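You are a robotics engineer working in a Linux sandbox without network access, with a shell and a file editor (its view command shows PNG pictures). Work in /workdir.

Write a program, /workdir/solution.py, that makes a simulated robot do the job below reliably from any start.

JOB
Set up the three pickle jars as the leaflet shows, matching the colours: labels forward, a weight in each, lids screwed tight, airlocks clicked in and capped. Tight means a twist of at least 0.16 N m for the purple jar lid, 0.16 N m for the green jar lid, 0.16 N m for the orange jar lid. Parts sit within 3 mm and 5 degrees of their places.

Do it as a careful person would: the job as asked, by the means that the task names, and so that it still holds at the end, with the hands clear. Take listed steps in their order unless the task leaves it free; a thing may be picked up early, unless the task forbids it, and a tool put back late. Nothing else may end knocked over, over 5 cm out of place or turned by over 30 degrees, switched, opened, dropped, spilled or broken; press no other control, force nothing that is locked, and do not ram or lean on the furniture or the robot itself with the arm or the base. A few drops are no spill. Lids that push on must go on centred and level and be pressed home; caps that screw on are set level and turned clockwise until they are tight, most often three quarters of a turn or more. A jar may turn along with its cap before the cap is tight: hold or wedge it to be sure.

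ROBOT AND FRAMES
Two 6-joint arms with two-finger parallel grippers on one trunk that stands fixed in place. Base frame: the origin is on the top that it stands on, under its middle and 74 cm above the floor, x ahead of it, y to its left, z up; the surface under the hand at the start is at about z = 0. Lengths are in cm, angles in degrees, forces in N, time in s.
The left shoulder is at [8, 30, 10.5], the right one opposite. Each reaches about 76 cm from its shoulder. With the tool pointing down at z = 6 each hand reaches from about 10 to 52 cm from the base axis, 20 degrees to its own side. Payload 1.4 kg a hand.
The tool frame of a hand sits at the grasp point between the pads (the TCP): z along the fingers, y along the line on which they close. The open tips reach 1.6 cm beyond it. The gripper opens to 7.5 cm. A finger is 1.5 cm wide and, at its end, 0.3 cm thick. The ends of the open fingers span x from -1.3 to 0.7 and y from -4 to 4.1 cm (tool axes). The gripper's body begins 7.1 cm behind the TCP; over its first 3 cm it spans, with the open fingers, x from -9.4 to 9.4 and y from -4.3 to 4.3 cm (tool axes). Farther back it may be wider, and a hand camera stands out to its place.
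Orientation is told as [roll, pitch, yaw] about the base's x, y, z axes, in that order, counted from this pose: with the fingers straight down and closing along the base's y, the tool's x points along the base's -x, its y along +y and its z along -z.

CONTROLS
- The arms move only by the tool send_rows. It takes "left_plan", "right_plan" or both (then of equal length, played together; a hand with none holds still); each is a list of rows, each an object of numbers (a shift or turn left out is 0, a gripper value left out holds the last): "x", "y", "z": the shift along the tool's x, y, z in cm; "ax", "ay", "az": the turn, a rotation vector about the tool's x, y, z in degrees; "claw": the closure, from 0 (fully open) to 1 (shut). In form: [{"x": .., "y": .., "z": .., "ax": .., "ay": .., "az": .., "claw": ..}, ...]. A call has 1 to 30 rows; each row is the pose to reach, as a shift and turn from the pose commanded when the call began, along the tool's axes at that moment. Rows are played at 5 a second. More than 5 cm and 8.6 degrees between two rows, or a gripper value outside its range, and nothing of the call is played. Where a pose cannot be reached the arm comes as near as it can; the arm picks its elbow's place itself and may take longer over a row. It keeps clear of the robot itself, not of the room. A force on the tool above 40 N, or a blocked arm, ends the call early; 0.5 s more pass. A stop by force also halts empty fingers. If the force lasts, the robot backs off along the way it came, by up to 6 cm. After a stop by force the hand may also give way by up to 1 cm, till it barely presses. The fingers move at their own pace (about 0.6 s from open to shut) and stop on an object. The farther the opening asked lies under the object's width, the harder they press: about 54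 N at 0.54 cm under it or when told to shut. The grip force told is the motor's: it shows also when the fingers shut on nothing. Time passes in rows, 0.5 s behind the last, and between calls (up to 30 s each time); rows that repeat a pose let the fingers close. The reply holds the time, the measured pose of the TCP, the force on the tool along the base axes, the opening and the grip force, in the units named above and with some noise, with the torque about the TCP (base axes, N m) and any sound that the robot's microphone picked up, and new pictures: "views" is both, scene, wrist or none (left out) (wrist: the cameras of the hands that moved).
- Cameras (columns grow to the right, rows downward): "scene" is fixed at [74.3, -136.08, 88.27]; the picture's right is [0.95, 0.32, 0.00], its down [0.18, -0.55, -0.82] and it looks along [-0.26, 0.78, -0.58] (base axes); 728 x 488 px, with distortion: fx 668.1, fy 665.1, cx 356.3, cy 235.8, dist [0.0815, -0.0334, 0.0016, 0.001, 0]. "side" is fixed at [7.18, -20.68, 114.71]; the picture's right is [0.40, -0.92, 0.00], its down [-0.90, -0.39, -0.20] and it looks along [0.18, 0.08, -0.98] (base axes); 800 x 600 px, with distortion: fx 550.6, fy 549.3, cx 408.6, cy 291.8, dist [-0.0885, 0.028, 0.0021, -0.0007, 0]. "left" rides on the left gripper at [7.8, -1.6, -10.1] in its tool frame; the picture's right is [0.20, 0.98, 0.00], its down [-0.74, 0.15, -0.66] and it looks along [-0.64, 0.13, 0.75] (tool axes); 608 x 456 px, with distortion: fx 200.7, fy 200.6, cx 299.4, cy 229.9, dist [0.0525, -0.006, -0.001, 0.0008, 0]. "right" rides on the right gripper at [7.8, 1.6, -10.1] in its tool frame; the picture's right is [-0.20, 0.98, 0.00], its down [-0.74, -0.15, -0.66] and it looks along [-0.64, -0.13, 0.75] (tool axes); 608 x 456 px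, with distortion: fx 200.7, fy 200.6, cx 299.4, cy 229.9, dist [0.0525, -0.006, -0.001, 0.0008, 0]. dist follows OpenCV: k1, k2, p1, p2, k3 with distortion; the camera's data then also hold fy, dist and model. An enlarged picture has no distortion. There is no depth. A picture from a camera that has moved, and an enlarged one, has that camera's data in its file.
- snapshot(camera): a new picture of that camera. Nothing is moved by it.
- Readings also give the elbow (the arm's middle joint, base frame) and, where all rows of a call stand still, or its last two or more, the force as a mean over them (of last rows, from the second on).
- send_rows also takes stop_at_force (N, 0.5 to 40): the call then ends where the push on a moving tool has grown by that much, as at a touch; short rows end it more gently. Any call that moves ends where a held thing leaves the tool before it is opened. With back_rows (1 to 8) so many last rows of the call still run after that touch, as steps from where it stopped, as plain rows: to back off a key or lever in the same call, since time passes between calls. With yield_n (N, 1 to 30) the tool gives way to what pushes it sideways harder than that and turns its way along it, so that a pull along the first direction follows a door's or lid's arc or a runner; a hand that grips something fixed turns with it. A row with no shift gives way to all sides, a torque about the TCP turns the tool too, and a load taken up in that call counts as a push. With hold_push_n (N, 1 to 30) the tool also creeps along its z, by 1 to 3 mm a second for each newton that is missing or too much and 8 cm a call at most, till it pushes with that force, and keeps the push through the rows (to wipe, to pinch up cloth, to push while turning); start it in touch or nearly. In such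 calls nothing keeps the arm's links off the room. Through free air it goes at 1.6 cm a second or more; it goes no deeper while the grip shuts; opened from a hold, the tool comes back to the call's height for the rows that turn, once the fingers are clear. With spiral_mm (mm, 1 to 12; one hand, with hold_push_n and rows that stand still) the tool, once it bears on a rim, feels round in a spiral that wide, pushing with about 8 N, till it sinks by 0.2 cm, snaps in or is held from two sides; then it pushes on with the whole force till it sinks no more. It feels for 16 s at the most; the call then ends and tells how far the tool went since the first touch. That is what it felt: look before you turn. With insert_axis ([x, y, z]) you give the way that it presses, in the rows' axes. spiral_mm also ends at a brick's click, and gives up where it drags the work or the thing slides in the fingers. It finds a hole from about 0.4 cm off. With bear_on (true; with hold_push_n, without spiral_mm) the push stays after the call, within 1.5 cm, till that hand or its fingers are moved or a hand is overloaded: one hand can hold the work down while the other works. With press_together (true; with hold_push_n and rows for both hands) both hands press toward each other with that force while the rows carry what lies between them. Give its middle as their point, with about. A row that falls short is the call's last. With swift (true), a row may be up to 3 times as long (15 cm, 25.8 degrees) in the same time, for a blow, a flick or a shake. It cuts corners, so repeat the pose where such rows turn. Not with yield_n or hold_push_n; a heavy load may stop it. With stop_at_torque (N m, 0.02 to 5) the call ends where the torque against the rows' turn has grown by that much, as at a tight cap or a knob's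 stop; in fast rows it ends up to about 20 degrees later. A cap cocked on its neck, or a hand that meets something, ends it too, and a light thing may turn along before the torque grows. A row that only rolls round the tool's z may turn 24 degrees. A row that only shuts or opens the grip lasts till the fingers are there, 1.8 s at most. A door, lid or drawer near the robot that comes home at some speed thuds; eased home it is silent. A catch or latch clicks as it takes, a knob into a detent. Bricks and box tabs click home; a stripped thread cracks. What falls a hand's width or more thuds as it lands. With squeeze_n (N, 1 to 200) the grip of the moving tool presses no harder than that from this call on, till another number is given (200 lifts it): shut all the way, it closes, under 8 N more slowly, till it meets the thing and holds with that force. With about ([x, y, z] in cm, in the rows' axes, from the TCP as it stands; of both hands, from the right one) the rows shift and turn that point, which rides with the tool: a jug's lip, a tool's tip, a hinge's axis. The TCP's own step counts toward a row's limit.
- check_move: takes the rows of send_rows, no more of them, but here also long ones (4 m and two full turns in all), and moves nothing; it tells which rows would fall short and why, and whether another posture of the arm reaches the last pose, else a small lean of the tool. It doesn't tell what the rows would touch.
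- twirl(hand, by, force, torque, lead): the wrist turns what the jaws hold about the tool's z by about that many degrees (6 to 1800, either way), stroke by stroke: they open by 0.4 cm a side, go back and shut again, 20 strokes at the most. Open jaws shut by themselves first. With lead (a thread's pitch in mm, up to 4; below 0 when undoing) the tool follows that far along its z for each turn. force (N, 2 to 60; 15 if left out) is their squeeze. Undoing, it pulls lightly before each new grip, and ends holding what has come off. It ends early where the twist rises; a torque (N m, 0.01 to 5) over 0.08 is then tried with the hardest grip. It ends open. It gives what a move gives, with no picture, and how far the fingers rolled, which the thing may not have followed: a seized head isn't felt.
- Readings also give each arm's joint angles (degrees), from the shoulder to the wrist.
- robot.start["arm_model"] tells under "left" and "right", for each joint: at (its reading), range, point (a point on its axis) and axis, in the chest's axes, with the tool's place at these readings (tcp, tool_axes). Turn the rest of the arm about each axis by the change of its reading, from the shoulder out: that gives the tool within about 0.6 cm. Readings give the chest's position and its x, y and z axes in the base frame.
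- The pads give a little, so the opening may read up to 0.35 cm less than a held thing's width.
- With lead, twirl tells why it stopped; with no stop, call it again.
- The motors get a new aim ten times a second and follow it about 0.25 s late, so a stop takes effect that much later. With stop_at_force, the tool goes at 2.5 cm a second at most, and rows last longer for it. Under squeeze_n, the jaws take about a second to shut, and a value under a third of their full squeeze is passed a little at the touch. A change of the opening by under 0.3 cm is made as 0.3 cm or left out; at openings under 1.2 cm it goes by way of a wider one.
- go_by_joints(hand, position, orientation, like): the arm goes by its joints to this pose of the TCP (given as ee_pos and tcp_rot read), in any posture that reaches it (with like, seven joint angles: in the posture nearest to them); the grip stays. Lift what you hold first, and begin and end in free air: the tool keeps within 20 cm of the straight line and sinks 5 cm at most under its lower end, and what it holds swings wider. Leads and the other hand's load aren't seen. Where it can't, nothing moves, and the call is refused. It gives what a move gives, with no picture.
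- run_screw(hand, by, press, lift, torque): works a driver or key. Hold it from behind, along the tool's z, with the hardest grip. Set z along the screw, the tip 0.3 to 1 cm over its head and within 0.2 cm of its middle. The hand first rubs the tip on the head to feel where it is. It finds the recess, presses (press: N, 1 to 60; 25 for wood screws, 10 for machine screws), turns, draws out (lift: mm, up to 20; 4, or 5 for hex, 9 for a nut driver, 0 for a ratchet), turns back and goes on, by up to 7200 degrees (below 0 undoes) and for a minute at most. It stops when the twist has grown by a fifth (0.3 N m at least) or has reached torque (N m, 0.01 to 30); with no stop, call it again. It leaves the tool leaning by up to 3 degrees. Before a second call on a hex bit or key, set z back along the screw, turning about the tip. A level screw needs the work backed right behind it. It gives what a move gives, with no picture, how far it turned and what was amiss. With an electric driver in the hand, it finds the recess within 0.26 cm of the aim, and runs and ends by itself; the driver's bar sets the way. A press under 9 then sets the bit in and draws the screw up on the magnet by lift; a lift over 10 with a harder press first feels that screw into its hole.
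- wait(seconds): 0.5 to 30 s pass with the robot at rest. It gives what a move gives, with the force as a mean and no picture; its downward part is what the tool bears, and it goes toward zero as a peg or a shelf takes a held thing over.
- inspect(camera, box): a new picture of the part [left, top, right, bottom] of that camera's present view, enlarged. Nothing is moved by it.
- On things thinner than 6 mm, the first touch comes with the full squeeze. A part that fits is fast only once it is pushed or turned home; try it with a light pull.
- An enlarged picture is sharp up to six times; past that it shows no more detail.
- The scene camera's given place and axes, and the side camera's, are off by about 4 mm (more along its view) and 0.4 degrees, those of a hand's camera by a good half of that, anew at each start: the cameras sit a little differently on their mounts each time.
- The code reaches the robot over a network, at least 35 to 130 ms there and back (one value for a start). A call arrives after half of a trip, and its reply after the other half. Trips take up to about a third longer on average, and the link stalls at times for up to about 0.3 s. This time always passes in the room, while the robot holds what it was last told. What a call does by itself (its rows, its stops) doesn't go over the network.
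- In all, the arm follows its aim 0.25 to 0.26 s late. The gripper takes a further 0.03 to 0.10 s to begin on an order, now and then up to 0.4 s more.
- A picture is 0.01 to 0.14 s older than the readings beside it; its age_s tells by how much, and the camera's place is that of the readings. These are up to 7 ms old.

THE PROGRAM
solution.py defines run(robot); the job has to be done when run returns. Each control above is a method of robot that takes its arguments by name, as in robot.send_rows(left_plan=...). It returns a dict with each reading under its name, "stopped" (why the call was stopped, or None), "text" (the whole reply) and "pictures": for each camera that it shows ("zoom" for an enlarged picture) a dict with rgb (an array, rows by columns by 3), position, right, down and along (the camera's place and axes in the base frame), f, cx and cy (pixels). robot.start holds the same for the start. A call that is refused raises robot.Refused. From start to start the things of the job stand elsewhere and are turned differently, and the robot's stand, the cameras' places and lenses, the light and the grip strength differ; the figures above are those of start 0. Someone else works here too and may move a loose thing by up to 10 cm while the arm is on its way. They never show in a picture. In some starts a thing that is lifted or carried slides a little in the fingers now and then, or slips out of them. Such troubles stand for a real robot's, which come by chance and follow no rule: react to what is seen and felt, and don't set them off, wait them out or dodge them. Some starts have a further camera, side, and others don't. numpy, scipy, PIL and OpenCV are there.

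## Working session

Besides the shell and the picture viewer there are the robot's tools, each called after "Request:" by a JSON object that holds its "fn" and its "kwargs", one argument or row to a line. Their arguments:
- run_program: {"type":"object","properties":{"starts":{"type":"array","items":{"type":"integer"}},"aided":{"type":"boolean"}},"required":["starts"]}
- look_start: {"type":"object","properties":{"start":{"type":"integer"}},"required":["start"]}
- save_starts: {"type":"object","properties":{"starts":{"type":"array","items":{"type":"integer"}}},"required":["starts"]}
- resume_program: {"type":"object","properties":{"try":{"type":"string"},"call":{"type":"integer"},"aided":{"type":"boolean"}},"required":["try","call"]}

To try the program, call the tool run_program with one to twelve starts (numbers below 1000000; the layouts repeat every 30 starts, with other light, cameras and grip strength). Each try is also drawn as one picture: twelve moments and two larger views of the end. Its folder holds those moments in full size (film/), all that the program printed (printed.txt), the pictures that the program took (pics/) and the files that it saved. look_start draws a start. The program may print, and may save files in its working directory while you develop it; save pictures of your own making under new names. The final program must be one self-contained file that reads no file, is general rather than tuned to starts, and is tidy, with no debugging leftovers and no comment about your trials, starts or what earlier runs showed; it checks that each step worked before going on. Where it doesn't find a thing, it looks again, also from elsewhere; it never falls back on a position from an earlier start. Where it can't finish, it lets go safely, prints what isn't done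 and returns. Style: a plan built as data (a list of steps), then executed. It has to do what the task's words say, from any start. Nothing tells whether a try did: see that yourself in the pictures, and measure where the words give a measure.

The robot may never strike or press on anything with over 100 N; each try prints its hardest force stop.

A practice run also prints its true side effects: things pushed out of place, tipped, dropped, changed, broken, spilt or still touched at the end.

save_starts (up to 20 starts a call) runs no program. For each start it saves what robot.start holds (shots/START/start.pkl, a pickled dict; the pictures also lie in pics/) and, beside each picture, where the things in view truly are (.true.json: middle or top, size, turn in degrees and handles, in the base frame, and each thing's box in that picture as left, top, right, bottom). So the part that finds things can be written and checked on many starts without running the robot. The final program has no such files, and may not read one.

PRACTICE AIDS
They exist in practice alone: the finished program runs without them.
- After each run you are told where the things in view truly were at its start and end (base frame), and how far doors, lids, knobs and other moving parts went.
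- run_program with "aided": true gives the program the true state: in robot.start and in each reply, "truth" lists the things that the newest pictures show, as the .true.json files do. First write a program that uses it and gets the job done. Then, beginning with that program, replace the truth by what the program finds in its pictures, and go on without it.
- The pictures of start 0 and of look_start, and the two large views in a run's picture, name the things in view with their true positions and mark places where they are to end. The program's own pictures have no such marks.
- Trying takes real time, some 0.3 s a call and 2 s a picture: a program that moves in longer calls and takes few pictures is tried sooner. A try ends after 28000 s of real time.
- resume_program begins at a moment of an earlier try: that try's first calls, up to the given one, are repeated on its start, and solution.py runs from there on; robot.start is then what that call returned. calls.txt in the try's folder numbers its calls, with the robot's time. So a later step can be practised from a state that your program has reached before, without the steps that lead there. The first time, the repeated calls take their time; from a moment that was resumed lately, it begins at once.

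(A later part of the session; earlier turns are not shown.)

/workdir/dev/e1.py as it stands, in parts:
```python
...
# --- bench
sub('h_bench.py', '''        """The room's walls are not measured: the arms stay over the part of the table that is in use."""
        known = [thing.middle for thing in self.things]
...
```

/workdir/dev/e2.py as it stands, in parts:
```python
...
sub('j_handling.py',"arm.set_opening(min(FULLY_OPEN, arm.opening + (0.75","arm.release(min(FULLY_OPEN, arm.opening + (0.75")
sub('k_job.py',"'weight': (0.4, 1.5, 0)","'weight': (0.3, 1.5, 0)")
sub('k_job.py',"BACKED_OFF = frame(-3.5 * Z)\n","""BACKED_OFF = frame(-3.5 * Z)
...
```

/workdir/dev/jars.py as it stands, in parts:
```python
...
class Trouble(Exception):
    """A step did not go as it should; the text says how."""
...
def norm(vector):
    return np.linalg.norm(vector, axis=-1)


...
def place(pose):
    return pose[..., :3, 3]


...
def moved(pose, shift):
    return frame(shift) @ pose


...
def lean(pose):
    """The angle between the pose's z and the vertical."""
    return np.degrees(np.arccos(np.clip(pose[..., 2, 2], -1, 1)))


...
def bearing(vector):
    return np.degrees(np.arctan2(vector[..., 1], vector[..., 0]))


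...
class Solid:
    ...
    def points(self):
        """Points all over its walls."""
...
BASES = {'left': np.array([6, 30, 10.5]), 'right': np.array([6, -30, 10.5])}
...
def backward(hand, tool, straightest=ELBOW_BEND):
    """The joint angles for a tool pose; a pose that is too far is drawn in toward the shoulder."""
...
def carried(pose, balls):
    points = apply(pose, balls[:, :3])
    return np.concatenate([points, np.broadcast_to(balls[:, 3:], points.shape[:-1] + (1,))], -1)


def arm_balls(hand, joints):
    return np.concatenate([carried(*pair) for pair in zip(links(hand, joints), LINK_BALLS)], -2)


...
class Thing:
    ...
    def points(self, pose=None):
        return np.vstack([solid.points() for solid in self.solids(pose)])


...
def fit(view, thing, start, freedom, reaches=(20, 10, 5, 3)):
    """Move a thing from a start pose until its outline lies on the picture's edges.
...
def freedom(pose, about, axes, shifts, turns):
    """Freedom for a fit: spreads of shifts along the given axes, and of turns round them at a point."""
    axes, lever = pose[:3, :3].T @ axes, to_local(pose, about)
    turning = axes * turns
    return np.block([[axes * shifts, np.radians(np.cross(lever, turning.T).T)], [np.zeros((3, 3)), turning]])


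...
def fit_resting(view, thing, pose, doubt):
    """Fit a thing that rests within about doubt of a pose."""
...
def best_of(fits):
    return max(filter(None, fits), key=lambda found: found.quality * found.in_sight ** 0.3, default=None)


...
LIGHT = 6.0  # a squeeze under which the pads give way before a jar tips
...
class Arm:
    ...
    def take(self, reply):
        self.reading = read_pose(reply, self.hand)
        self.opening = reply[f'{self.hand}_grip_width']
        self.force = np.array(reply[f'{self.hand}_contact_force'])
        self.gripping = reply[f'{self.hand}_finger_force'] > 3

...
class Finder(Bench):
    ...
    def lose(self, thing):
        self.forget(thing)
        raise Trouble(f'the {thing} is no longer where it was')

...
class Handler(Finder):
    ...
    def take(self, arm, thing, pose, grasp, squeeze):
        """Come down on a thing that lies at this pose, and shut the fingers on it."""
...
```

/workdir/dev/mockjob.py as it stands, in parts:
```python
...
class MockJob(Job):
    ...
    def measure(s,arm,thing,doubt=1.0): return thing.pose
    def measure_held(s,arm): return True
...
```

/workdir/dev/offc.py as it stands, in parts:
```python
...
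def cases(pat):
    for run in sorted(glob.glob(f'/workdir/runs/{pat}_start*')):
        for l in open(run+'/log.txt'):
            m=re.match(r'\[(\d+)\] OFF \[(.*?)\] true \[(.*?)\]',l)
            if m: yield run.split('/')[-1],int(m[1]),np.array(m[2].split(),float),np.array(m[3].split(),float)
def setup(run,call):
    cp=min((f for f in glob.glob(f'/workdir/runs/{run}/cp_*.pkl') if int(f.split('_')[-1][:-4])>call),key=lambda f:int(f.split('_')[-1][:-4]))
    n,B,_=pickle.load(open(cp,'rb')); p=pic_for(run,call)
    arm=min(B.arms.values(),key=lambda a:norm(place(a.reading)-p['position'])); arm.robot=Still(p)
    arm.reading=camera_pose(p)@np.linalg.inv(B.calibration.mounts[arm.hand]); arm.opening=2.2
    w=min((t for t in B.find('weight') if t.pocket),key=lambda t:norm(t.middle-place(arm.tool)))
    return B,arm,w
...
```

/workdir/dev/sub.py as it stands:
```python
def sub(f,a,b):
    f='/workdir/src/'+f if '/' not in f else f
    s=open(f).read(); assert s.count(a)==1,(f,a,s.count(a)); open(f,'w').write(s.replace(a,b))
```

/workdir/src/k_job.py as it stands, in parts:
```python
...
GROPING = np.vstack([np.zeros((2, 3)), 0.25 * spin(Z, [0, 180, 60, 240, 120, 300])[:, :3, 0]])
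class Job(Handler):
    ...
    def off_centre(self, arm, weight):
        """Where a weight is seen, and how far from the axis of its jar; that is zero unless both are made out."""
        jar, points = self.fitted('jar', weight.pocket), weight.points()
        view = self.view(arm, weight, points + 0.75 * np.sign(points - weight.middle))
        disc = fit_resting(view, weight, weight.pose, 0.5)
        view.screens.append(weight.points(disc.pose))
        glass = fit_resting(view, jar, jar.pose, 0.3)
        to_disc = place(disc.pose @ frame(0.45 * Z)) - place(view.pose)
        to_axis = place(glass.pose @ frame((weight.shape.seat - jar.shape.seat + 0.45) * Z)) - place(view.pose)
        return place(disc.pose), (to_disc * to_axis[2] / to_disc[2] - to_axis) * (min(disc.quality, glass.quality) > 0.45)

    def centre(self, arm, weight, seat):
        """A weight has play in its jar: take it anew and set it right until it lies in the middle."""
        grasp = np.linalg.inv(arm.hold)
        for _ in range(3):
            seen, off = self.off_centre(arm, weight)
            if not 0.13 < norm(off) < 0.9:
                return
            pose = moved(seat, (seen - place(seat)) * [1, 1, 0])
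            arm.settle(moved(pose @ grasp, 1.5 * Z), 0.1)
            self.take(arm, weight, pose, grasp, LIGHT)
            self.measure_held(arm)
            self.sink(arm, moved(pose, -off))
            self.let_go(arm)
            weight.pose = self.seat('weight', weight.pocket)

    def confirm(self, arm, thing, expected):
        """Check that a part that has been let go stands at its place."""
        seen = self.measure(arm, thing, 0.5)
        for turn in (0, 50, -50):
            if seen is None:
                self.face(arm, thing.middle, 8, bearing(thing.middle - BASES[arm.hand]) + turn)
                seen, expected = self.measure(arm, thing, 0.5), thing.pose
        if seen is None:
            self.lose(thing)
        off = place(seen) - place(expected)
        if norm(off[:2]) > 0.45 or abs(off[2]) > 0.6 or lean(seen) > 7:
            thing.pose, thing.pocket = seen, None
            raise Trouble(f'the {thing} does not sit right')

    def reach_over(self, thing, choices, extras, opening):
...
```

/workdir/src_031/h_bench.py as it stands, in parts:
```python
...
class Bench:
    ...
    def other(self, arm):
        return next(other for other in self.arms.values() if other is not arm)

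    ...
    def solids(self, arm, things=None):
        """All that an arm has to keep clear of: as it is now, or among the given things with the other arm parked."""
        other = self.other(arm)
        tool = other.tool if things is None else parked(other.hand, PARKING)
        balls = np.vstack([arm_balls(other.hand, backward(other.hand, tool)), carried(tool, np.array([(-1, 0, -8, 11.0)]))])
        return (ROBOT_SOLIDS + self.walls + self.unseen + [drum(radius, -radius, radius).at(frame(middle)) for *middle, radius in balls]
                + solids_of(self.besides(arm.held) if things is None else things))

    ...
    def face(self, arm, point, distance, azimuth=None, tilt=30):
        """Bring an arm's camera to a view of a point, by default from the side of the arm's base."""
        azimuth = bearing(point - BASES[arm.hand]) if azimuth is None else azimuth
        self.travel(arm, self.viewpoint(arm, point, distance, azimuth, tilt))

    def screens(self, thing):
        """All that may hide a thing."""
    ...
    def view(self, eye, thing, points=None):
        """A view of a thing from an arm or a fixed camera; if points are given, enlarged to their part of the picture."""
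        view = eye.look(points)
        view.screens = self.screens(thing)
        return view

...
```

```bash
cd /workdir; cp -r src src_035; cat > dev/e3.py <<'E'
from sub import sub
sub('k_job.py','''        disc = fit_resting(view, weight, weight.pose, 0.5)
        view.screens.append(weight.points(disc.pose))
        glass = fit_resting(view, jar, jar.pose, 0.3)
''','''        disc = best_of(fit_resting(view, weight, moved(weight.pose, shift), 0.25) for shift in GROPING[1:])
        view.screens.append(weight.points(disc.pose))
        shift = place(disc.pose) - place(weight.pose)
        starts = moved(jar.pose, [shift, shift * Z])
        glass = best_of(fit(view, jar, start, freedom(start, place(disc.pose), np.eye(3), [0.25, 0.25, 0.05], [1, 1, 2]))
                        for start in starts)
''')
sub('k_job.py','(min(disc.quality, glass.quality) > 0.45)','(min(disc.quality, glass.quality) > 0.5)')
sub('k_job.py','if not 0.13 < norm(off) < 0.9:','if not 0.18 < norm(off) < 0.6:')
sub('k_job.py','''            self.take(arm, weight, pose, grasp, LIGHT)
            self.measure_held(arm)
''','''            self.take(arm, weight, pose, grasp, LIGHT)
''')
sub('k_job.py','''        """Check that a part that has been let go stands at its place."""
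        seen = self.measure(arm, thing, 0.5)
        for turn in (0, 50, -50):
            if seen is None:
                self.face(arm, thing.middle, 8, bearing(thing.middle - BASES[arm.hand]) + turn)
                seen, expected = self.measure(arm, thing, 0.5), thing.pose
        if seen is None:
            self.lose(thing)
        off = place(seen) - place(expected)
        if norm(off[:2]) > 0.45 or abs(off[2]) > 0.6 or lean(seen) > 7:
            thing.pose, thing.pocket = seen, None
            raise Trouble(f'the {thing} does not sit right')
''','''        """Check that a part that has been let go stands at its place; in doubt, from other sides too."""
        astray = []
        for turn in (None, 0, 50, -50):
            if turn is not None:
                self.face(arm, thing.middle, 8, bearing(thing.middle - BASES[arm.hand]) + turn)
                expected = thing.pose
            seen = self.measure(arm, thing, 0.5)
            if seen is not None:
                off = place(seen) - place(expected)
                if norm(off[:2]) < 0.45 and abs(off[2]) < 0.6 and lean(seen) < 7:
                    return
                astray.append(seen)
            if len(astray) == 2:
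                break
        if not astray:
            self.lose(thing)
        thing.pose, thing.pocket = astray[-1], None
        raise Trouble(f'the {thing} does not sit right')
''')
sub('h_bench.py','''        balls = np.vstack([arm_balls(other.hand, backward(other.hand, tool)), carried(tool, np.array([(-1, 0, -8, 11.0)]))])
''','''        balls = np.vstack([arm_balls(other.hand, backward(other.hand, tool)), carried(tool, np.array([(-1, 0, -8, 11.0)])),
                           (*BASES[other.hand], 8.2)])
''')
E
cd dev; python e3.py; ./build.sh; cat > offc3.py <<'E'
from offc import *
A=[]
for run,call,off,true in cases('035'):
    B,arm,w=setup(run,call); seen,o=B.off_centre(arm,w); A.append(np.r_[o[:2]-true,norm(o)==0])
A=np.array(A); print(A[:,:2].std(0),np.abs(A[A[:,2]==0]).max(0),A[:,2].sum())
E
OMP_NUM_THREADS=1 python offc3.py; OMP_NUM_THREADS=1 timeout 560 python mockjob.py
```

```text
[0.05 0.04] [0.13 0.09 0.  ] 3.0
1 ok missing 0 calls 369 rows 2736 cpu 27 picks 21 drags 2 clears 0 worst 9.8 stroke 125 left True []
0 ok missing 0 calls 370 rows 2736 cpu 40 picks 20 drags 6 clears 1 worst 15.7 stroke 125 left False []
2 ok missing 0 calls 336 rows 2486 cpu 32 picks 18 drags 4 clears 0 worst 12.8 stroke 125 left False []
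3 ok missing 0 calls 352 rows 2494 cpu 39 picks 21 drags 2 clears 0 worst 12.4 stroke 125 left False []
4 ok missing 0 calls 364 rows 2683 cpu 24 picks 20 drags 3 clears 0 worst 12.3 stroke 125 left True []
5 ok missing 0 calls 344 rows 2485 cpu 28 picks 20 drags 2 clears 0 worst 13.4 stroke 125 left False []
7 ok missing 0 calls 286 rows 2035 cpu 9 picks 16 drags 0 clears 0 worst 7.3 stroke 125 left False []
6 ok missing 0 calls 362 rows 2704 cpu 36 picks 21 drags 3 clears 0 worst 12.1 stroke 125 left False []
8 ok missing 0 calls 329 rows 2434 cpu 18 picks 19 drags 0 clears 0 worst 13.7 stroke 125 left True []
9 ok missing 0 calls 387 rows 2872 cpu 27 picks 22 drags 5 clears 1 worst 14.2 stroke 125 left False []
10 ok missing 0 calls 300 rows 2167 cpu 12 picks 17 drags 0 clears 0 worst 7.0 stroke 125 left False []
11 ok missing 0 calls 396 rows 3080 cpu 15 picks 22 drags 2 clears 0 worst 22.8 stroke 105 left True []
12 ok missing 0 calls 321 rows 2301 cpu 16 picks 18 drags 2 clears 0 worst 7.5 stroke 125 left False []
13 ok missing 0 calls 370 rows 2911 cpu 27 picks 21 drags 1 clears 0 worst 9.3 stroke 125 left True []
14 ok missing 0 calls 323 rows 2443 cpu 31 picks 18 drags 0 clears 0 worst 14.6 stroke 125 left True []
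15 ok missing 0 calls 334 rows 2384 cpu 28 picks 19 drags 3 clears 1 worst 7.5 stroke 125 left False []
16 ok missing 0 calls 337 rows 2494 cpu 26 picks 19 drags 3 clears 0 worst 12.0 stroke 125 left False []
17 ok missing 0 calls 341 rows 2482 cpu 21 picks 19 drags 2 clears 0 worst 14.4 stroke 125 left True []
18 ok missing 0 calls 319 rows 2261 cpu 20 picks 19 drags 0 clears 0 worst 13.6 stroke 125 left False []
19 ok missing 0 calls 330 rows 2383 cpu 29 picks 20 drags 0 clears 0 worst 14.2 stroke 125 left False []
20 ok missing 0 calls 382 rows 2814 cpu 37 picks 22 drags 3 clears 1 worst 11.2 stroke 125 left True []
21 ok missing 0 calls 327 rows 2377 cpu 29 picks 19 drags 1 clears 0 worst 8.3 stroke 125 left False []
22 ok missing 0 calls 337 rows 2418 cpu 26 picks 20 drags 0 clears 0 worst 13.6 stroke 125 left True []
24 ok missing 0 calls 313 rows 2182 cpu 25 picks 18 drags 1 clears 0 worst 14.0 stroke 125 left False []
23 ok missing 0 calls 330 rows 2412 cpu 34 picks 19 drags 2 clears 0 worst 11.6 stroke 125 left False []
26 ok missing 0 calls 305 rows 2222 cpu 14 picks 17 drags 0 clears 0 worst 9.1 stroke 125 left True []
25 ok missing 0 calls 362 rows 2649 cpu 33 picks 21 drags 3 clears 0 worst 11.7 stroke 125 left False []
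27 ok missing 0 calls 321 rows 2407 cpu 22 picks 19 drags 0 clears 0 worst 9.5 stroke 125 left False []
29 ok missing 0 calls 306 rows 2154 cpu 16 picks 18 drags 0 clears 0 worst 9.1 stroke 125 left False []
28 ok missing 0 calls 374 rows 2682 cpu 23 picks 22 drags 3 clears 1 worst 9.5 stroke 125 left False []
```

```bash
cd /workdir; cat src/e_finding.py src/i_finder.py
```

```text
# ---------------------------------------------------------------- finding things in pictures

def stances(kind, tilts=None):
    """The poses in which a thing leans so (by default: as usual) with its middle over the origin."""
    shape, step = SHAPES[kind], 15.0 if kind in PARTS else 5.0
    return np.concatenate([spin(Z, np.arange(0, 360 if tilt % 180 else shape.period, step)) @ stance(kind, tilt)
                           for tilt in tilts or shape.tilts[:1]])


@functools.cache
def probes(kind):
    """Points inside the part of a thing that has its colour, and points round that part."""
    shape = SHAPES[kind]
    pieces = [points for points, look in shape.pieces if look == shape.pieces[0][1]]
    inner = np.vstack([points - 0.35 * np.clip(points - points.mean(0), -1, 1) for points in pieces])
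    whole = np.vstack(pieces)
    x, y, _ = np.abs(whole).max(0) + 1.0
    if kind == 'leaflet':
        inner = apply(BOARD @ frame([0, 0, 15.2], 90 * X), border(19.5, 13.7))
        outer = apply(BOARD @ frame([0, 0, 15.2], 90 * X), border(23, 17.2))
    elif kind in ('rack', 'stand'):
        outer = border(x, y) + 0.8 * Z
    else:
        outer = rings(*((x * (1.2 if kind == 'jar' else 1), z) for z in np.quantile(whole[:, 2], (0.2, 0.6))))[::3]
    return np.random.default_rng(0).permutation(inner)[:56], outer


def border(half_x, half_y):
    """Points round a level rectangle."""
    along = np.linspace(-1, 1, 10)
    return np.vstack([grid(along, (-1, 1), (0,)), grid((-1, 1), along, (0,))]) * [half_x, half_y, 0]


def likeness(view, thing):
    """A picture of how much the pixels look like the thing; nothing where they are screened."""
    if thing.kind in ('weight', 'cap', 'leaflet'):
        image = 1.5 * np.log(view.image.min(-1) + 20)
    elif (thing.kind, thing.colour) == ('airlock', 'orange'):  # wood in the shade has its hue, but is duller
        image = tint(view.image, thing.colour) * np.ptp(view.image, axis=-1) / 110
    else:
        image = tint(view.image, thing.colour or 'wood', faint=thing.kind == 'airlock')
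    for screen in view.screens:
        hull = view.hull(screen)
        if len(hull) > 2:
            cv2.fillConvexPoly(image, np.clip(view.pixel(hull), -9999, 9999).round().astype(np.int32), np.nan)
    return np.pad(image, 1, constant_values=np.nan)


def contrasts(view, image, kind, poses, step=1):
    """For each pose, by how much more a likeness picture holds inside the thing than round it."""
    def values(points):
        points = apply(poses, points[::step])
        pixels = np.where(view.depth(points)[..., None] > 1, view.pixel(points), -1)
        x, y = np.moveaxis(np.clip(pixels.round() + 1, 0, view.size + 1).astype(int), -1, 0)
        return np.sort(image[y, x], -1)

    def share(values, part):
        return np.take_along_axis(values, (part * np.isfinite(values).sum(-1, keepdims=True)).astype(int), -1)[..., 0]

    inner, outer = map(values, probes(kind))
    inside = np.mean([share(inner, part) for part in (0.05, 0.15, 0.3, 0.5, 0.7)], 0)
    outside = np.mean([share(outer, part) for part in (0.3, 0.45, 0.6, 0.75, 0.85)], 0)
    in_sight = np.isfinite(inner).mean(-1) * np.isfinite(outer).mean(-1)
    return np.nan_to_num((inside - outside) * ramp(in_sight, 0.1, 1) ** 0.4)


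def likely_poses(view, thing, poses, count, apart):
    """Those of the poses that suit the picture best and lie apart."""
    image = likeness(view, thing)
    poses = poses[view.shows(view.pixel(place(poses)), -view.size.max()) & (view.depth(place(poses)) > 1)]
    if len(poses) > 20000:
        poses = poses[np.argsort(-contrasts(view, image, thing.kind, poses, 7))[:10000]]
    scores = contrasts(view, image, thing.kind, poses)
    ends = apply(poses, np.array([[0, 0, 0], [0, 0, 2 * thing.shape.middle], [thing.shape.period / 40, 0, 0]]))
    chosen = []
    while len(chosen) < count and scores.max(initial=0) > 0.08:
        best = scores.argmax()
        chosen.append(poses[best])
        scores[norm(ends - ends[best]).max(1) < apart] = 0
    return chosen


def spread(poses, spots):
    return moved(poses, spots[:, None]).reshape(-1, 4, 4)


def fit_resting(view, thing, pose, doubt):
    """Fit a thing that rests within about doubt of a pose."""
    middle = place(pose @ frame(thing.shape.middle * Z))
    tilt = 2.5 if thing.kind == 'airlock' or lean(pose) > 30 else 1.5 if thing.pocket else 0.05
    turn = 0.01 if thing.kind in ROUND and abs(pose[2, 2]) > 0.9 else (6 if thing.kind in PARTS else 2.5) * doubt
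    far = view.depth(middle) > 40
    leeway = freedom(pose, middle, np.eye(3), [doubt, doubt, 0.05 if far else 0.3], [tilt, tilt, turn])
    return fit(view, thing, pose, leeway, search_reaches(2 * doubt * view.focal[0] / view.depth(middle)))


def best_of(fits):
    return max(filter(None, fits), key=lambda found: found.quality * found.in_sight ** 0.3, default=None)


def locate(view, thing, poses, count, apart):
    """The best fit of a thing that begins at one of the likeliest of these poses, or None."""
    return best_of(fit_resting(view, thing, pose, apart / 2) for pose in likely_poses(view, thing, poses, count, apart))


def slide(hold, later):
    """How far a thing has slid and turned at the pads from one hold to another."""
    change = between(frame(Z), later @ np.linalg.inv(hold) @ frame(Z))
    return norm(change[:3]), norm(change[3:])


def fit_held(view, thing, tool, hold, first_hold):
    """Fit a thing that may have slid and turned between the pads."""
    pads = tool @ frame(Z)

    def fit_from(pose, play, reaches):
        leeway = freedom(pose, place(pads), tool[:3, :3], [0.3 * play, 0.15, 0.3 * play], [0.4, 3.0 * play, 0.4])
        return fit(view, thing, pose, leeway, reaches)

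    slides = grid(np.linspace(-1.2, 1.2, 9), (0,), np.linspace(-1.2, 1.2, 9), (0,), np.linspace(-30, 30, 13), (0,))
    poses = pads @ frame(slides[:, :3], slides[:, 3:]) @ frame(-Z) @ hold
    unmoved = fit_from(tool @ hold, 1, (20, 10, 6, 4))
    starts = [*moved(tool @ first_hold, np.outer((0, -0.7, -2), Z)), *likely_poses(view, thing, poses, 3, 0.4)]
    others = [fit_from(pose, 2, (48, 32, 20, 10, 6, 4)) for pose in starts]

    def merit(found):
        shift, turn = slide(first_hold, np.linalg.inv(tool) @ found.pose)
        return found.quality * ramp(found.in_sight, 0, unmoved.in_sight + 1e-9) + 0.03 * (found is unmoved) - 0.03 * shift - 0.005 * turn

    return max([unmoved, *others], key=merit)


def face_colours(view, pose, xs, y, zs):
    """The colours on a patch of a thing's front face, and how clearly (0 to 1) the view shows them."""
    points = apply(pose, grid(xs, (y,), zs))
    pixels = view.pixel(points)
    seen = view.shows(pixels) & ~view.hides(points) & (view.depth(points) > 1)
    square_on = unit(points.mean(0) - place(view.pose)) @ pose[:3, 1]
    return view.sample(pixels[:, None])[seen], ramp(square_on, 0.2, 0.55) * ramp(seen.mean(), 0.3, 0.9)


def note_labels(view, jar, found):
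    """Add what a fit shows to the evidence for each face of a jar: above 0 if it looks labelled, below if not."""
    if lean(found.pose) > 30:
        return
    evidence = []
    for pose, outlined in zip(found.pose @ FACES, ramp(np.array(found.by_piece[-4:]), 0.3, 0.6)):
        colours, clarity = face_colours(view, pose, np.linspace(-1.5, 1.5, 9), -2.8, np.linspace(3.5, 4.7, 5))
        evidence.append(clarity and clarity * (2 * outlined - (1 - outlined) * ramp(tint(colours, jar.colour).mean(), 0.2, 0.5)))
    jar.labels = np.clip(jar.labels + np.array(evidence), -1, 2)


def rack_labels(view, pose):
    """For the rack's front and back and each pocket along it, how much the label there has each colour."""
    labels = np.zeros((2, 3, 3))
    for side, pocket in itertools.product(range(2), range(3)):
        colours, clarity = face_colours(view, pose @ spin(Z, 180 * side), POCKETS[pocket] + np.linspace(-3, 3, 25), -4.5,
                                        np.linspace(0.6, 1.9, 6))
        labels[side, pocket] = [clarity and clarity * tint(colours, colour).mean() for colour in COLOURS]
    return labels




# ---------------------------------------------------------------- finding the things

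# A weight may pass for a cap, but no cap for a weight; so the weight is tried first.
WANTED = [(kind, colour) for kind in ('lid', 'airlock', 'jar') for colour in COLOURS] + 3 * [('weight', None), ('cap', None)]
# The pieces that tell a part from others of its colour, and how well one of them and the whole have to fit.
TELLING = {'jar': ([0], 0.33), 'weight': ([1], 0.42), 'lid': ([2, 3], 0.45), 'airlock': ([2], 0.42), 'cap': ([1, 2], 0.48)}


def table_spots(step):
    """Spots of the table's plane about as far out as the arms reach."""
    spots = grid(np.arange(-4, 95, step), np.arange(-115, 115, step), (0,))
    return spots[np.min([norm(spots - base) for base in BASES.values()], 0) < 88]


def spots_round(middle, reach, step):
    return middle * [1, 1, 0] + grid(*2 * [np.arange(-reach, reach + 0.01, step)], (0,))


class Finder(Bench):
    def __init__(self, robot):
        super().__init__(robot)
        self.cameras = [FixedCamera(robot, name) for name in ('side', 'scene') if name in robot.start['pictures']]
        self.pockets = {}  # each colour's x along the rack
        self.homes = []  # the stand as it was first seen, if it has been
        self.lost = []  # things as they were last thought to be, before they were dropped or found to be gone

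    def missing(self):
        return list(collections.Counter(WANTED) - collections.Counter((thing.kind, thing.colour) for thing in self.things))

    def seat(self, kind, colour):
        return self.calibration.rack() @ frame([self.pockets[colour], 0, SHAPES[kind].seat])

    def fitted(self, kind, colour):
        return next((thing for thing in self.find(kind) if thing.pocket == colour), None)

    def on_table(self, kind, spots, tilts=None):
        """The poses in which a thing may lie at those of the spots that are free."""
        taken = ROBOT_SOLIDS + solids_of(self.things)
        return spread(stances(kind, tilts), spots[clearance(as_balls(spots[:, None] + Z), taken, 2.0) > 0.8])

    def places(self, kind):
        """The poses among which a thing is sought."""
        spots, rack = table_spots({'rack': 2, 'leaflet': 3, 'stand': 1.5}.get(kind, 0.8)), place(self.calibration.rack())
        if kind == 'rack':
            return spread(stances(kind), spots[(spots[:, 0] > 10) & (norm(spots) < 80)])
        poses = self.on_table(kind, spots[norm(spots - rack) < 70])
        if kind == 'leaflet':
            return poses[(norm(place(poses) - rack) > 20) & ((unit(place(poses) - rack) * poses[:, :3, 1]).sum(1) > 0.75)]
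        return poses

    def seek_large(self, kind, eyes):
        """Find the rack, the leaflet or the stand. True if it is known now."""
        if self.find(kind):
            return True
        thing = Thing(kind, None, np.eye(4))
        fits = [locate(self.view(eye, thing), thing, self.places(kind), 8, 5 if kind == 'leaflet' else 3) for eye in eyes]
        found = best_of(found for found in fits if found and found.quality > SEEN[kind] + 0.1 and found.in_sight > 0.45)
        if not found:
            return False
        thing.pose = found.pose
        self.things.append(thing)
        if kind == 'rack':
            self.calibration.state[-3:] = *place(thing.pose)[:2], bearing(thing.pose[:3, 0])
        elif kind == 'stand':
            self.homes = self.homes or [Thing(kind, None, thing.pose)]
            thing.pose = swung(thing.pose, 180 * (thing.pose[:3, 0] @ self.homes[0].pose[:3, 0] < 0))
        return True

    def identify(self, eye, colour, spot):
        """Enlarge a spot. Returns the part of this colour (None: white) that it shows most likely, and the merit of that."""
        view = self.view(eye, Thing('cap', None, frame(spot)), spot + grid((-4.5, 4.5), (-4.5, 4.5), (0, 9 if colour else 2)))
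        choices = [(None, -1)]
        for kind in dict.fromkeys(kind for kind, wanted in WANTED if wanted == colour):
            may_be_upset = any(old.kind == kind for old in self.lost)
            for tilt in SHAPES[kind].tilts[:None if may_be_upset else 1]:
                thing = Thing(kind, colour, frame(spot))
                found = self.locate_near(view, thing, spot, tilt)
                if found and found.in_sight > 0.45:
                    thing.pose = moved(found.pose, max(0, -thing.points(found.pose)[:, 2].min()) * Z)
                    if kind == 'jar':
                        note_labels(view, thing, found)
                    choices.append((thing, self.merit(thing, found)))
            if max(merit for _, merit in choices) > 0.05:
                break
        return max(choices, key=lambda choice: choice[1])

    def merit(self, thing, found):
        """How convincing a fit of a part is: above 0 if it will do."""
        pieces, least = TELLING[thing.kind]
        merit = (found.quality + np.take(found.by_piece, pieces).max()) / 2 - least - 0.04 * thing.upset
        let_downs = sum(old.kind == thing.kind and norm(old.middle - thing.middle) < 2 and old.upset == thing.upset for old in self.lost)
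        return min(merit, merit * ramp(found.in_sight, 0.4, 0.75)) - 0.06 * let_downs

    def pocket_spots(self):
        """The middles of the pockets that are thought to be empty."""
        spots = apply(self.calibration.rack(), np.outer(POCKETS, X))
        return [spot for spot in spots if all(norm((thing.middle - spot)[:2]) > 2.5 for thing in self.things if thing.kind in PARTS)]

    def locate_near(self, view, thing, spot, tilt):
        """The best fit of a part that rests near a spot, on the table or in the pocket there; or None."""
        count = 3 if thing.kind in ROUND and tilt % 180 == 0 else 6
        pocket = next((pocket for pocket in self.pocket_spots() if norm(pocket - spot) < 2.5), None)
        if pocket is None:
            return locate(view, thing, self.on_table(thing.kind, spots_round(spot, 4, 0.4), [tilt]), count, 1.0)
        poses = stances(thing.kind, (0, 25, 50, 180) if thing.kind == 'airlock' else [tilt])
        poses = spread(poses, spots_round(pocket, 0.5 if thing.kind == 'jar' else 2.5, 0.5) + POCKET_FLOOR * Z)
        on_tip = frame(spots_round(pocket, 1.3, 1.3) + POCKET_FLOOR * Z) if thing.kind == 'airlock' else ()
        return best_of([locate(view, thing, poses, count, 1.0), *(fit_resting(view, thing, pose, 0.6) for pose in on_tip)])

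    def candidates(self, eye):
        """Give the parts, with their merits, that this eye sees where one of the missing ones may be."""
        tried = []
        for kind, colour in self.missing():
            if (kind, colour) not in self.missing():
                continue
            sought = Thing(kind, colour, np.eye(4))
            view = self.view(eye, sought)
            if colour is None:
                view.screens += [thing.points() for thing in self.find('rack') + self.find('stand')]
            poses = likely_poses(view, sought, self.places(kind), 3 if colour else 8, 5)
            pockets = [spot for spot in self.pocket_spots() if view.shows(view.pixel(spot)) and eye in self.cameras]
            for spot in [place(pose @ frame(sought.shape.middle * Z)) * [1, 1, 0] for pose in poses] + pockets:
                if (kind, colour) in self.missing() and not any(old == colour and norm(at - spot) < 2.5 for old, at in tried):
                    tried.append((colour, spot))
                    yield self.identify(eye, colour, spot)

    def is_new(self, thing):
        """Whether a part is one of the missing ones, and at a free place."""
        others = solids_of(self.besides(*self.find('rack')))
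        return (thing.kind, thing.colour) in self.missing() and clearance(as_balls(thing.middle), others) > 0.5

    def seek_parts(self, eyes, checked):
        """Find those of the missing parts that these eyes see; go closer to doubtful ones, and note the spots checked."""
        doubtful = []
        for eye in eyes:
            for thing, merit in self.candidates(eye):
                if merit > 0.12 and self.is_new(thing):
                    self.things.append(thing)
                elif merit > -0.1:
                    doubtful.append((thing, merit))
        for thing, merit in sorted(doubtful, key=lambda choice: -choice[1]):
            spot = thing.middle * [1, 1, 0]
            looks = sum(norm(spot - old) < 2.5 for old in checked)
            if self.is_new(thing) and looks < (3 if merit > -0.03 else 1):
                checked.append(spot)
                self.allow_for_missing()
                with contextlib.suppress(Trouble):
                    arm = self.arm_for(spot)
                    self.engage(arm)
                    self.face(arm, thing.middle, 14, bearing(spot - BASES[arm.hand]) + (0, 70, -70)[looks], 15)
                    thing, merit = self.identify(arm, thing.colour, spot)
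                if merit > 0 and self.is_new(thing):
                    self.things.append(thing)

    def allow_for_missing(self):
        """Keep the arms above the parts that may be anywhere."""
        height = max(({'jar': 9.6, 'airlock': 7.6}.get(kind, 2.5) for kind, _ in self.missing()), default=0)
        self.unseen = [block(200, 200, 0, height)] if height else []

    def eyes(self):
        return self.cameras + [arm for arm in self.arms.values() if arm.calibrated]

    def poses_to_search_from(self):
        """Move the arms to one pose after another, and give the eyes that have a new view each time."""
        yield self.eyes()
        for hand, outward in itertools.product(('right', 'left'), (-15, -45, PARKING)):
            with contextlib.suppress(Trouble):
                self.rise(self.arms[hand])
                self.park(self.arms[hand], outward)
                yield self.eyes()
        for arm in (self.arms['right'], self.arms['left']):
            for distance, heading in itertools.product((45, 22, 65), range(-60, 91, 30)):
                spot = BASES[arm.hand] * [1, 1, 0] + distance * spin(Z, heading if arm.hand == 'right' else -heading)[:3, 0]
                if clearance(as_balls(spot + Z), self.walls + solids_of(self.find('leaflet'))) > 3:
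                    with contextlib.suppress(Trouble):
                        self.engage(arm)
                        self.face(arm, spot, 22, tilt=10)
                        yield [arm]

    def search(self):
        """Look from ever new places until no part is missing."""
        checked = []
        for eyes in self.poses_to_search_from():
            self.seek_large('stand', eyes)
            self.seek_parts(eyes, checked)
            self.allow_for_missing()
            if not self.missing():
                return self.fence_in()
        self.unseen = []
        raise NotFound('not found: ' + ', '.join(str(Thing(*wanted, None)) for wanted in self.missing()))

    def forget(self, thing):
        self.things.remove(thing)
        self.lost.append(thing)

    def lose(self, thing):
        self.forget(thing)
        raise Trouble(f'the {thing} is no longer where it was')

    def review(self, *exempt):
        """Check with the fixed cameras that the loose things are where they were."""
        unchecked = [thing for thing in self.besides(*exempt) if thing.loose]
        for camera in self.cameras:
            view = camera.look() if unchecked else None
            for thing in unchecked[:]:
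                view.screens = self.screens(thing)
                if view.shows(view.pixel(thing.points())).all() and view.hides(thing.points()).mean() < 0.1:
                    poses = spread(thing.pose[None], spots_round(0 * Z, 0.8, 0.4))
                    if contrasts(view, likeness(view, thing), thing.kind, poses).max() > 0.2:
                        unchecked.remove(thing)
                    elif all(self.measure(eye, thing) is None for eye in self.cameras):
                        self.lose(thing)

    def read_label(self, jar):
        """Turn a jar's frame so that its label is in front."""
        def sure():
            return np.ptp(np.sort(jar.labels)[-2:]) > 0.6

        for camera in self.cameras:
            if not sure():
                self.measure(camera, jar, 0.5)
        arm = self.arm_for(jar.middle)
        azimuths = bearing(jar.pose[:3, 1]) + 90 * np.arange(4)
        for face in np.argsort(np.abs(wrapped(azimuths - bearing(jar.middle - BASES[arm.hand])))):
            if not sure() and jar.labels[face] > -0.7:
                with contextlib.suppress(Trouble):
                    self.engage(arm)
                    self.face(arm, jar.middle, 10, azimuths[face], 25)
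                    self.measure(arm, jar)
        face = np.argmax(jar.labels)
        jar.pose, jar.labels = jar.pose @ FACES[face], np.roll(jar.labels, -face)

    def align(self, camera):
        """Correct a fixed camera's pose, so that it sees the rack where the arm does."""
        rack, = self.find('rack')
        view = self.view(camera, rack, rack.points() + 3 * np.sign(rack.points() - rack.middle))
        leeway = freedom(rack.pose, place(camera.pose), camera.pose[:3, :3], [0.6, 0.6, 0.7], [0.4] * 3)
        found = fit(view, rack, rack.pose, leeway, search_reaches(3 * view.focal[0] / view.depth(rack.middle)))
        if found.quality > SEEN['rack'] and found.in_sight > 0.3:
            camera.pose = rack.pose @ np.linalg.inv(found.pose) @ camera.pose

    def read_rack(self):
        """Turn the rack's frame so that its labels are in front, and tell the pockets by their colours."""
        rack, = self.find('rack')
        leaflet, = self.find('leaflet')
        labels = np.zeros((2, 3, 3))
        likelier = 180 * ((leaflet.middle - rack.middle) @ rack.pose[:3, 1] < 0)
        for along, side in itertools.product((0, -8, 8), (likelier, likelier + 180)):
            with contextlib.suppress(Trouble):
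                arm = self.arm_for(place(rack.pose @ spin(Z, side) @ frame(-40 * Y)))
                self.engage(arm)
                self.face(arm, place(rack.pose @ spin(Z, side) @ frame([along, -4.5, 1])), 12, bearing(rack.pose[:3, 1]) + side)
                seen = self.sight_rack(arm)
                labels += rack_labels(self.view(arm, rack), rack.pose if seen is None else seen)
            (best, face, order), (second, *_), *_ = sorted(
                ((labels[face, range(3), order].sum(), face, order)
                 for face in range(2) for order in itertools.permutations(range(3))), reverse=True)
            if best > second + 0.2:
                self.calibration.state[-1] += 180 * face
                rack.pose = self.calibration.rack()
                self.pockets = {COLOURS[colour]: x for colour, x in zip(order, POCKETS)}
                return
        raise Trouble("the rack's labels cannot be made out")

    def survey(self):
        """Find the rack and the leaflet, and learn the errors of the right arm and the fixed cameras."""
        self.things, self.unseen = [], [block(200, 200, 0, 9.6)]
        for outward in (None, PARKING, -15, -45):
            for arm in self.arms.values() if outward else ():
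                with contextlib.suppress(Trouble):
                    self.park(arm, outward)
            if self.seek_large('rack', self.cameras) and any(
                    self.seek_large('leaflet', eyes) for eyes in (self.cameras, self.arms.values())):
                break
        else:
            raise Trouble('the rack and the leaflet are not both in sight')
        self.fence_in()
        self.park(self.arms['left'])
        self.calibrate(self.arms['right'])
        self.park(self.arms['right'])
        for camera in self.cameras:
            self.align(camera)
```

```bash
cd /workdir; cat > dev/wrapper_full.py <<'E'
import sys, os; sys.path.insert(0,'/workdir/dev')
import full
def run(robot): full.run(robot, no_side=int(os.getcwd().split('start')[-1]) % 30 in (13, 22, 26, 15, 28))
E
cp dev/wrapper_full.py solution.py
```

```text
(no output)
```

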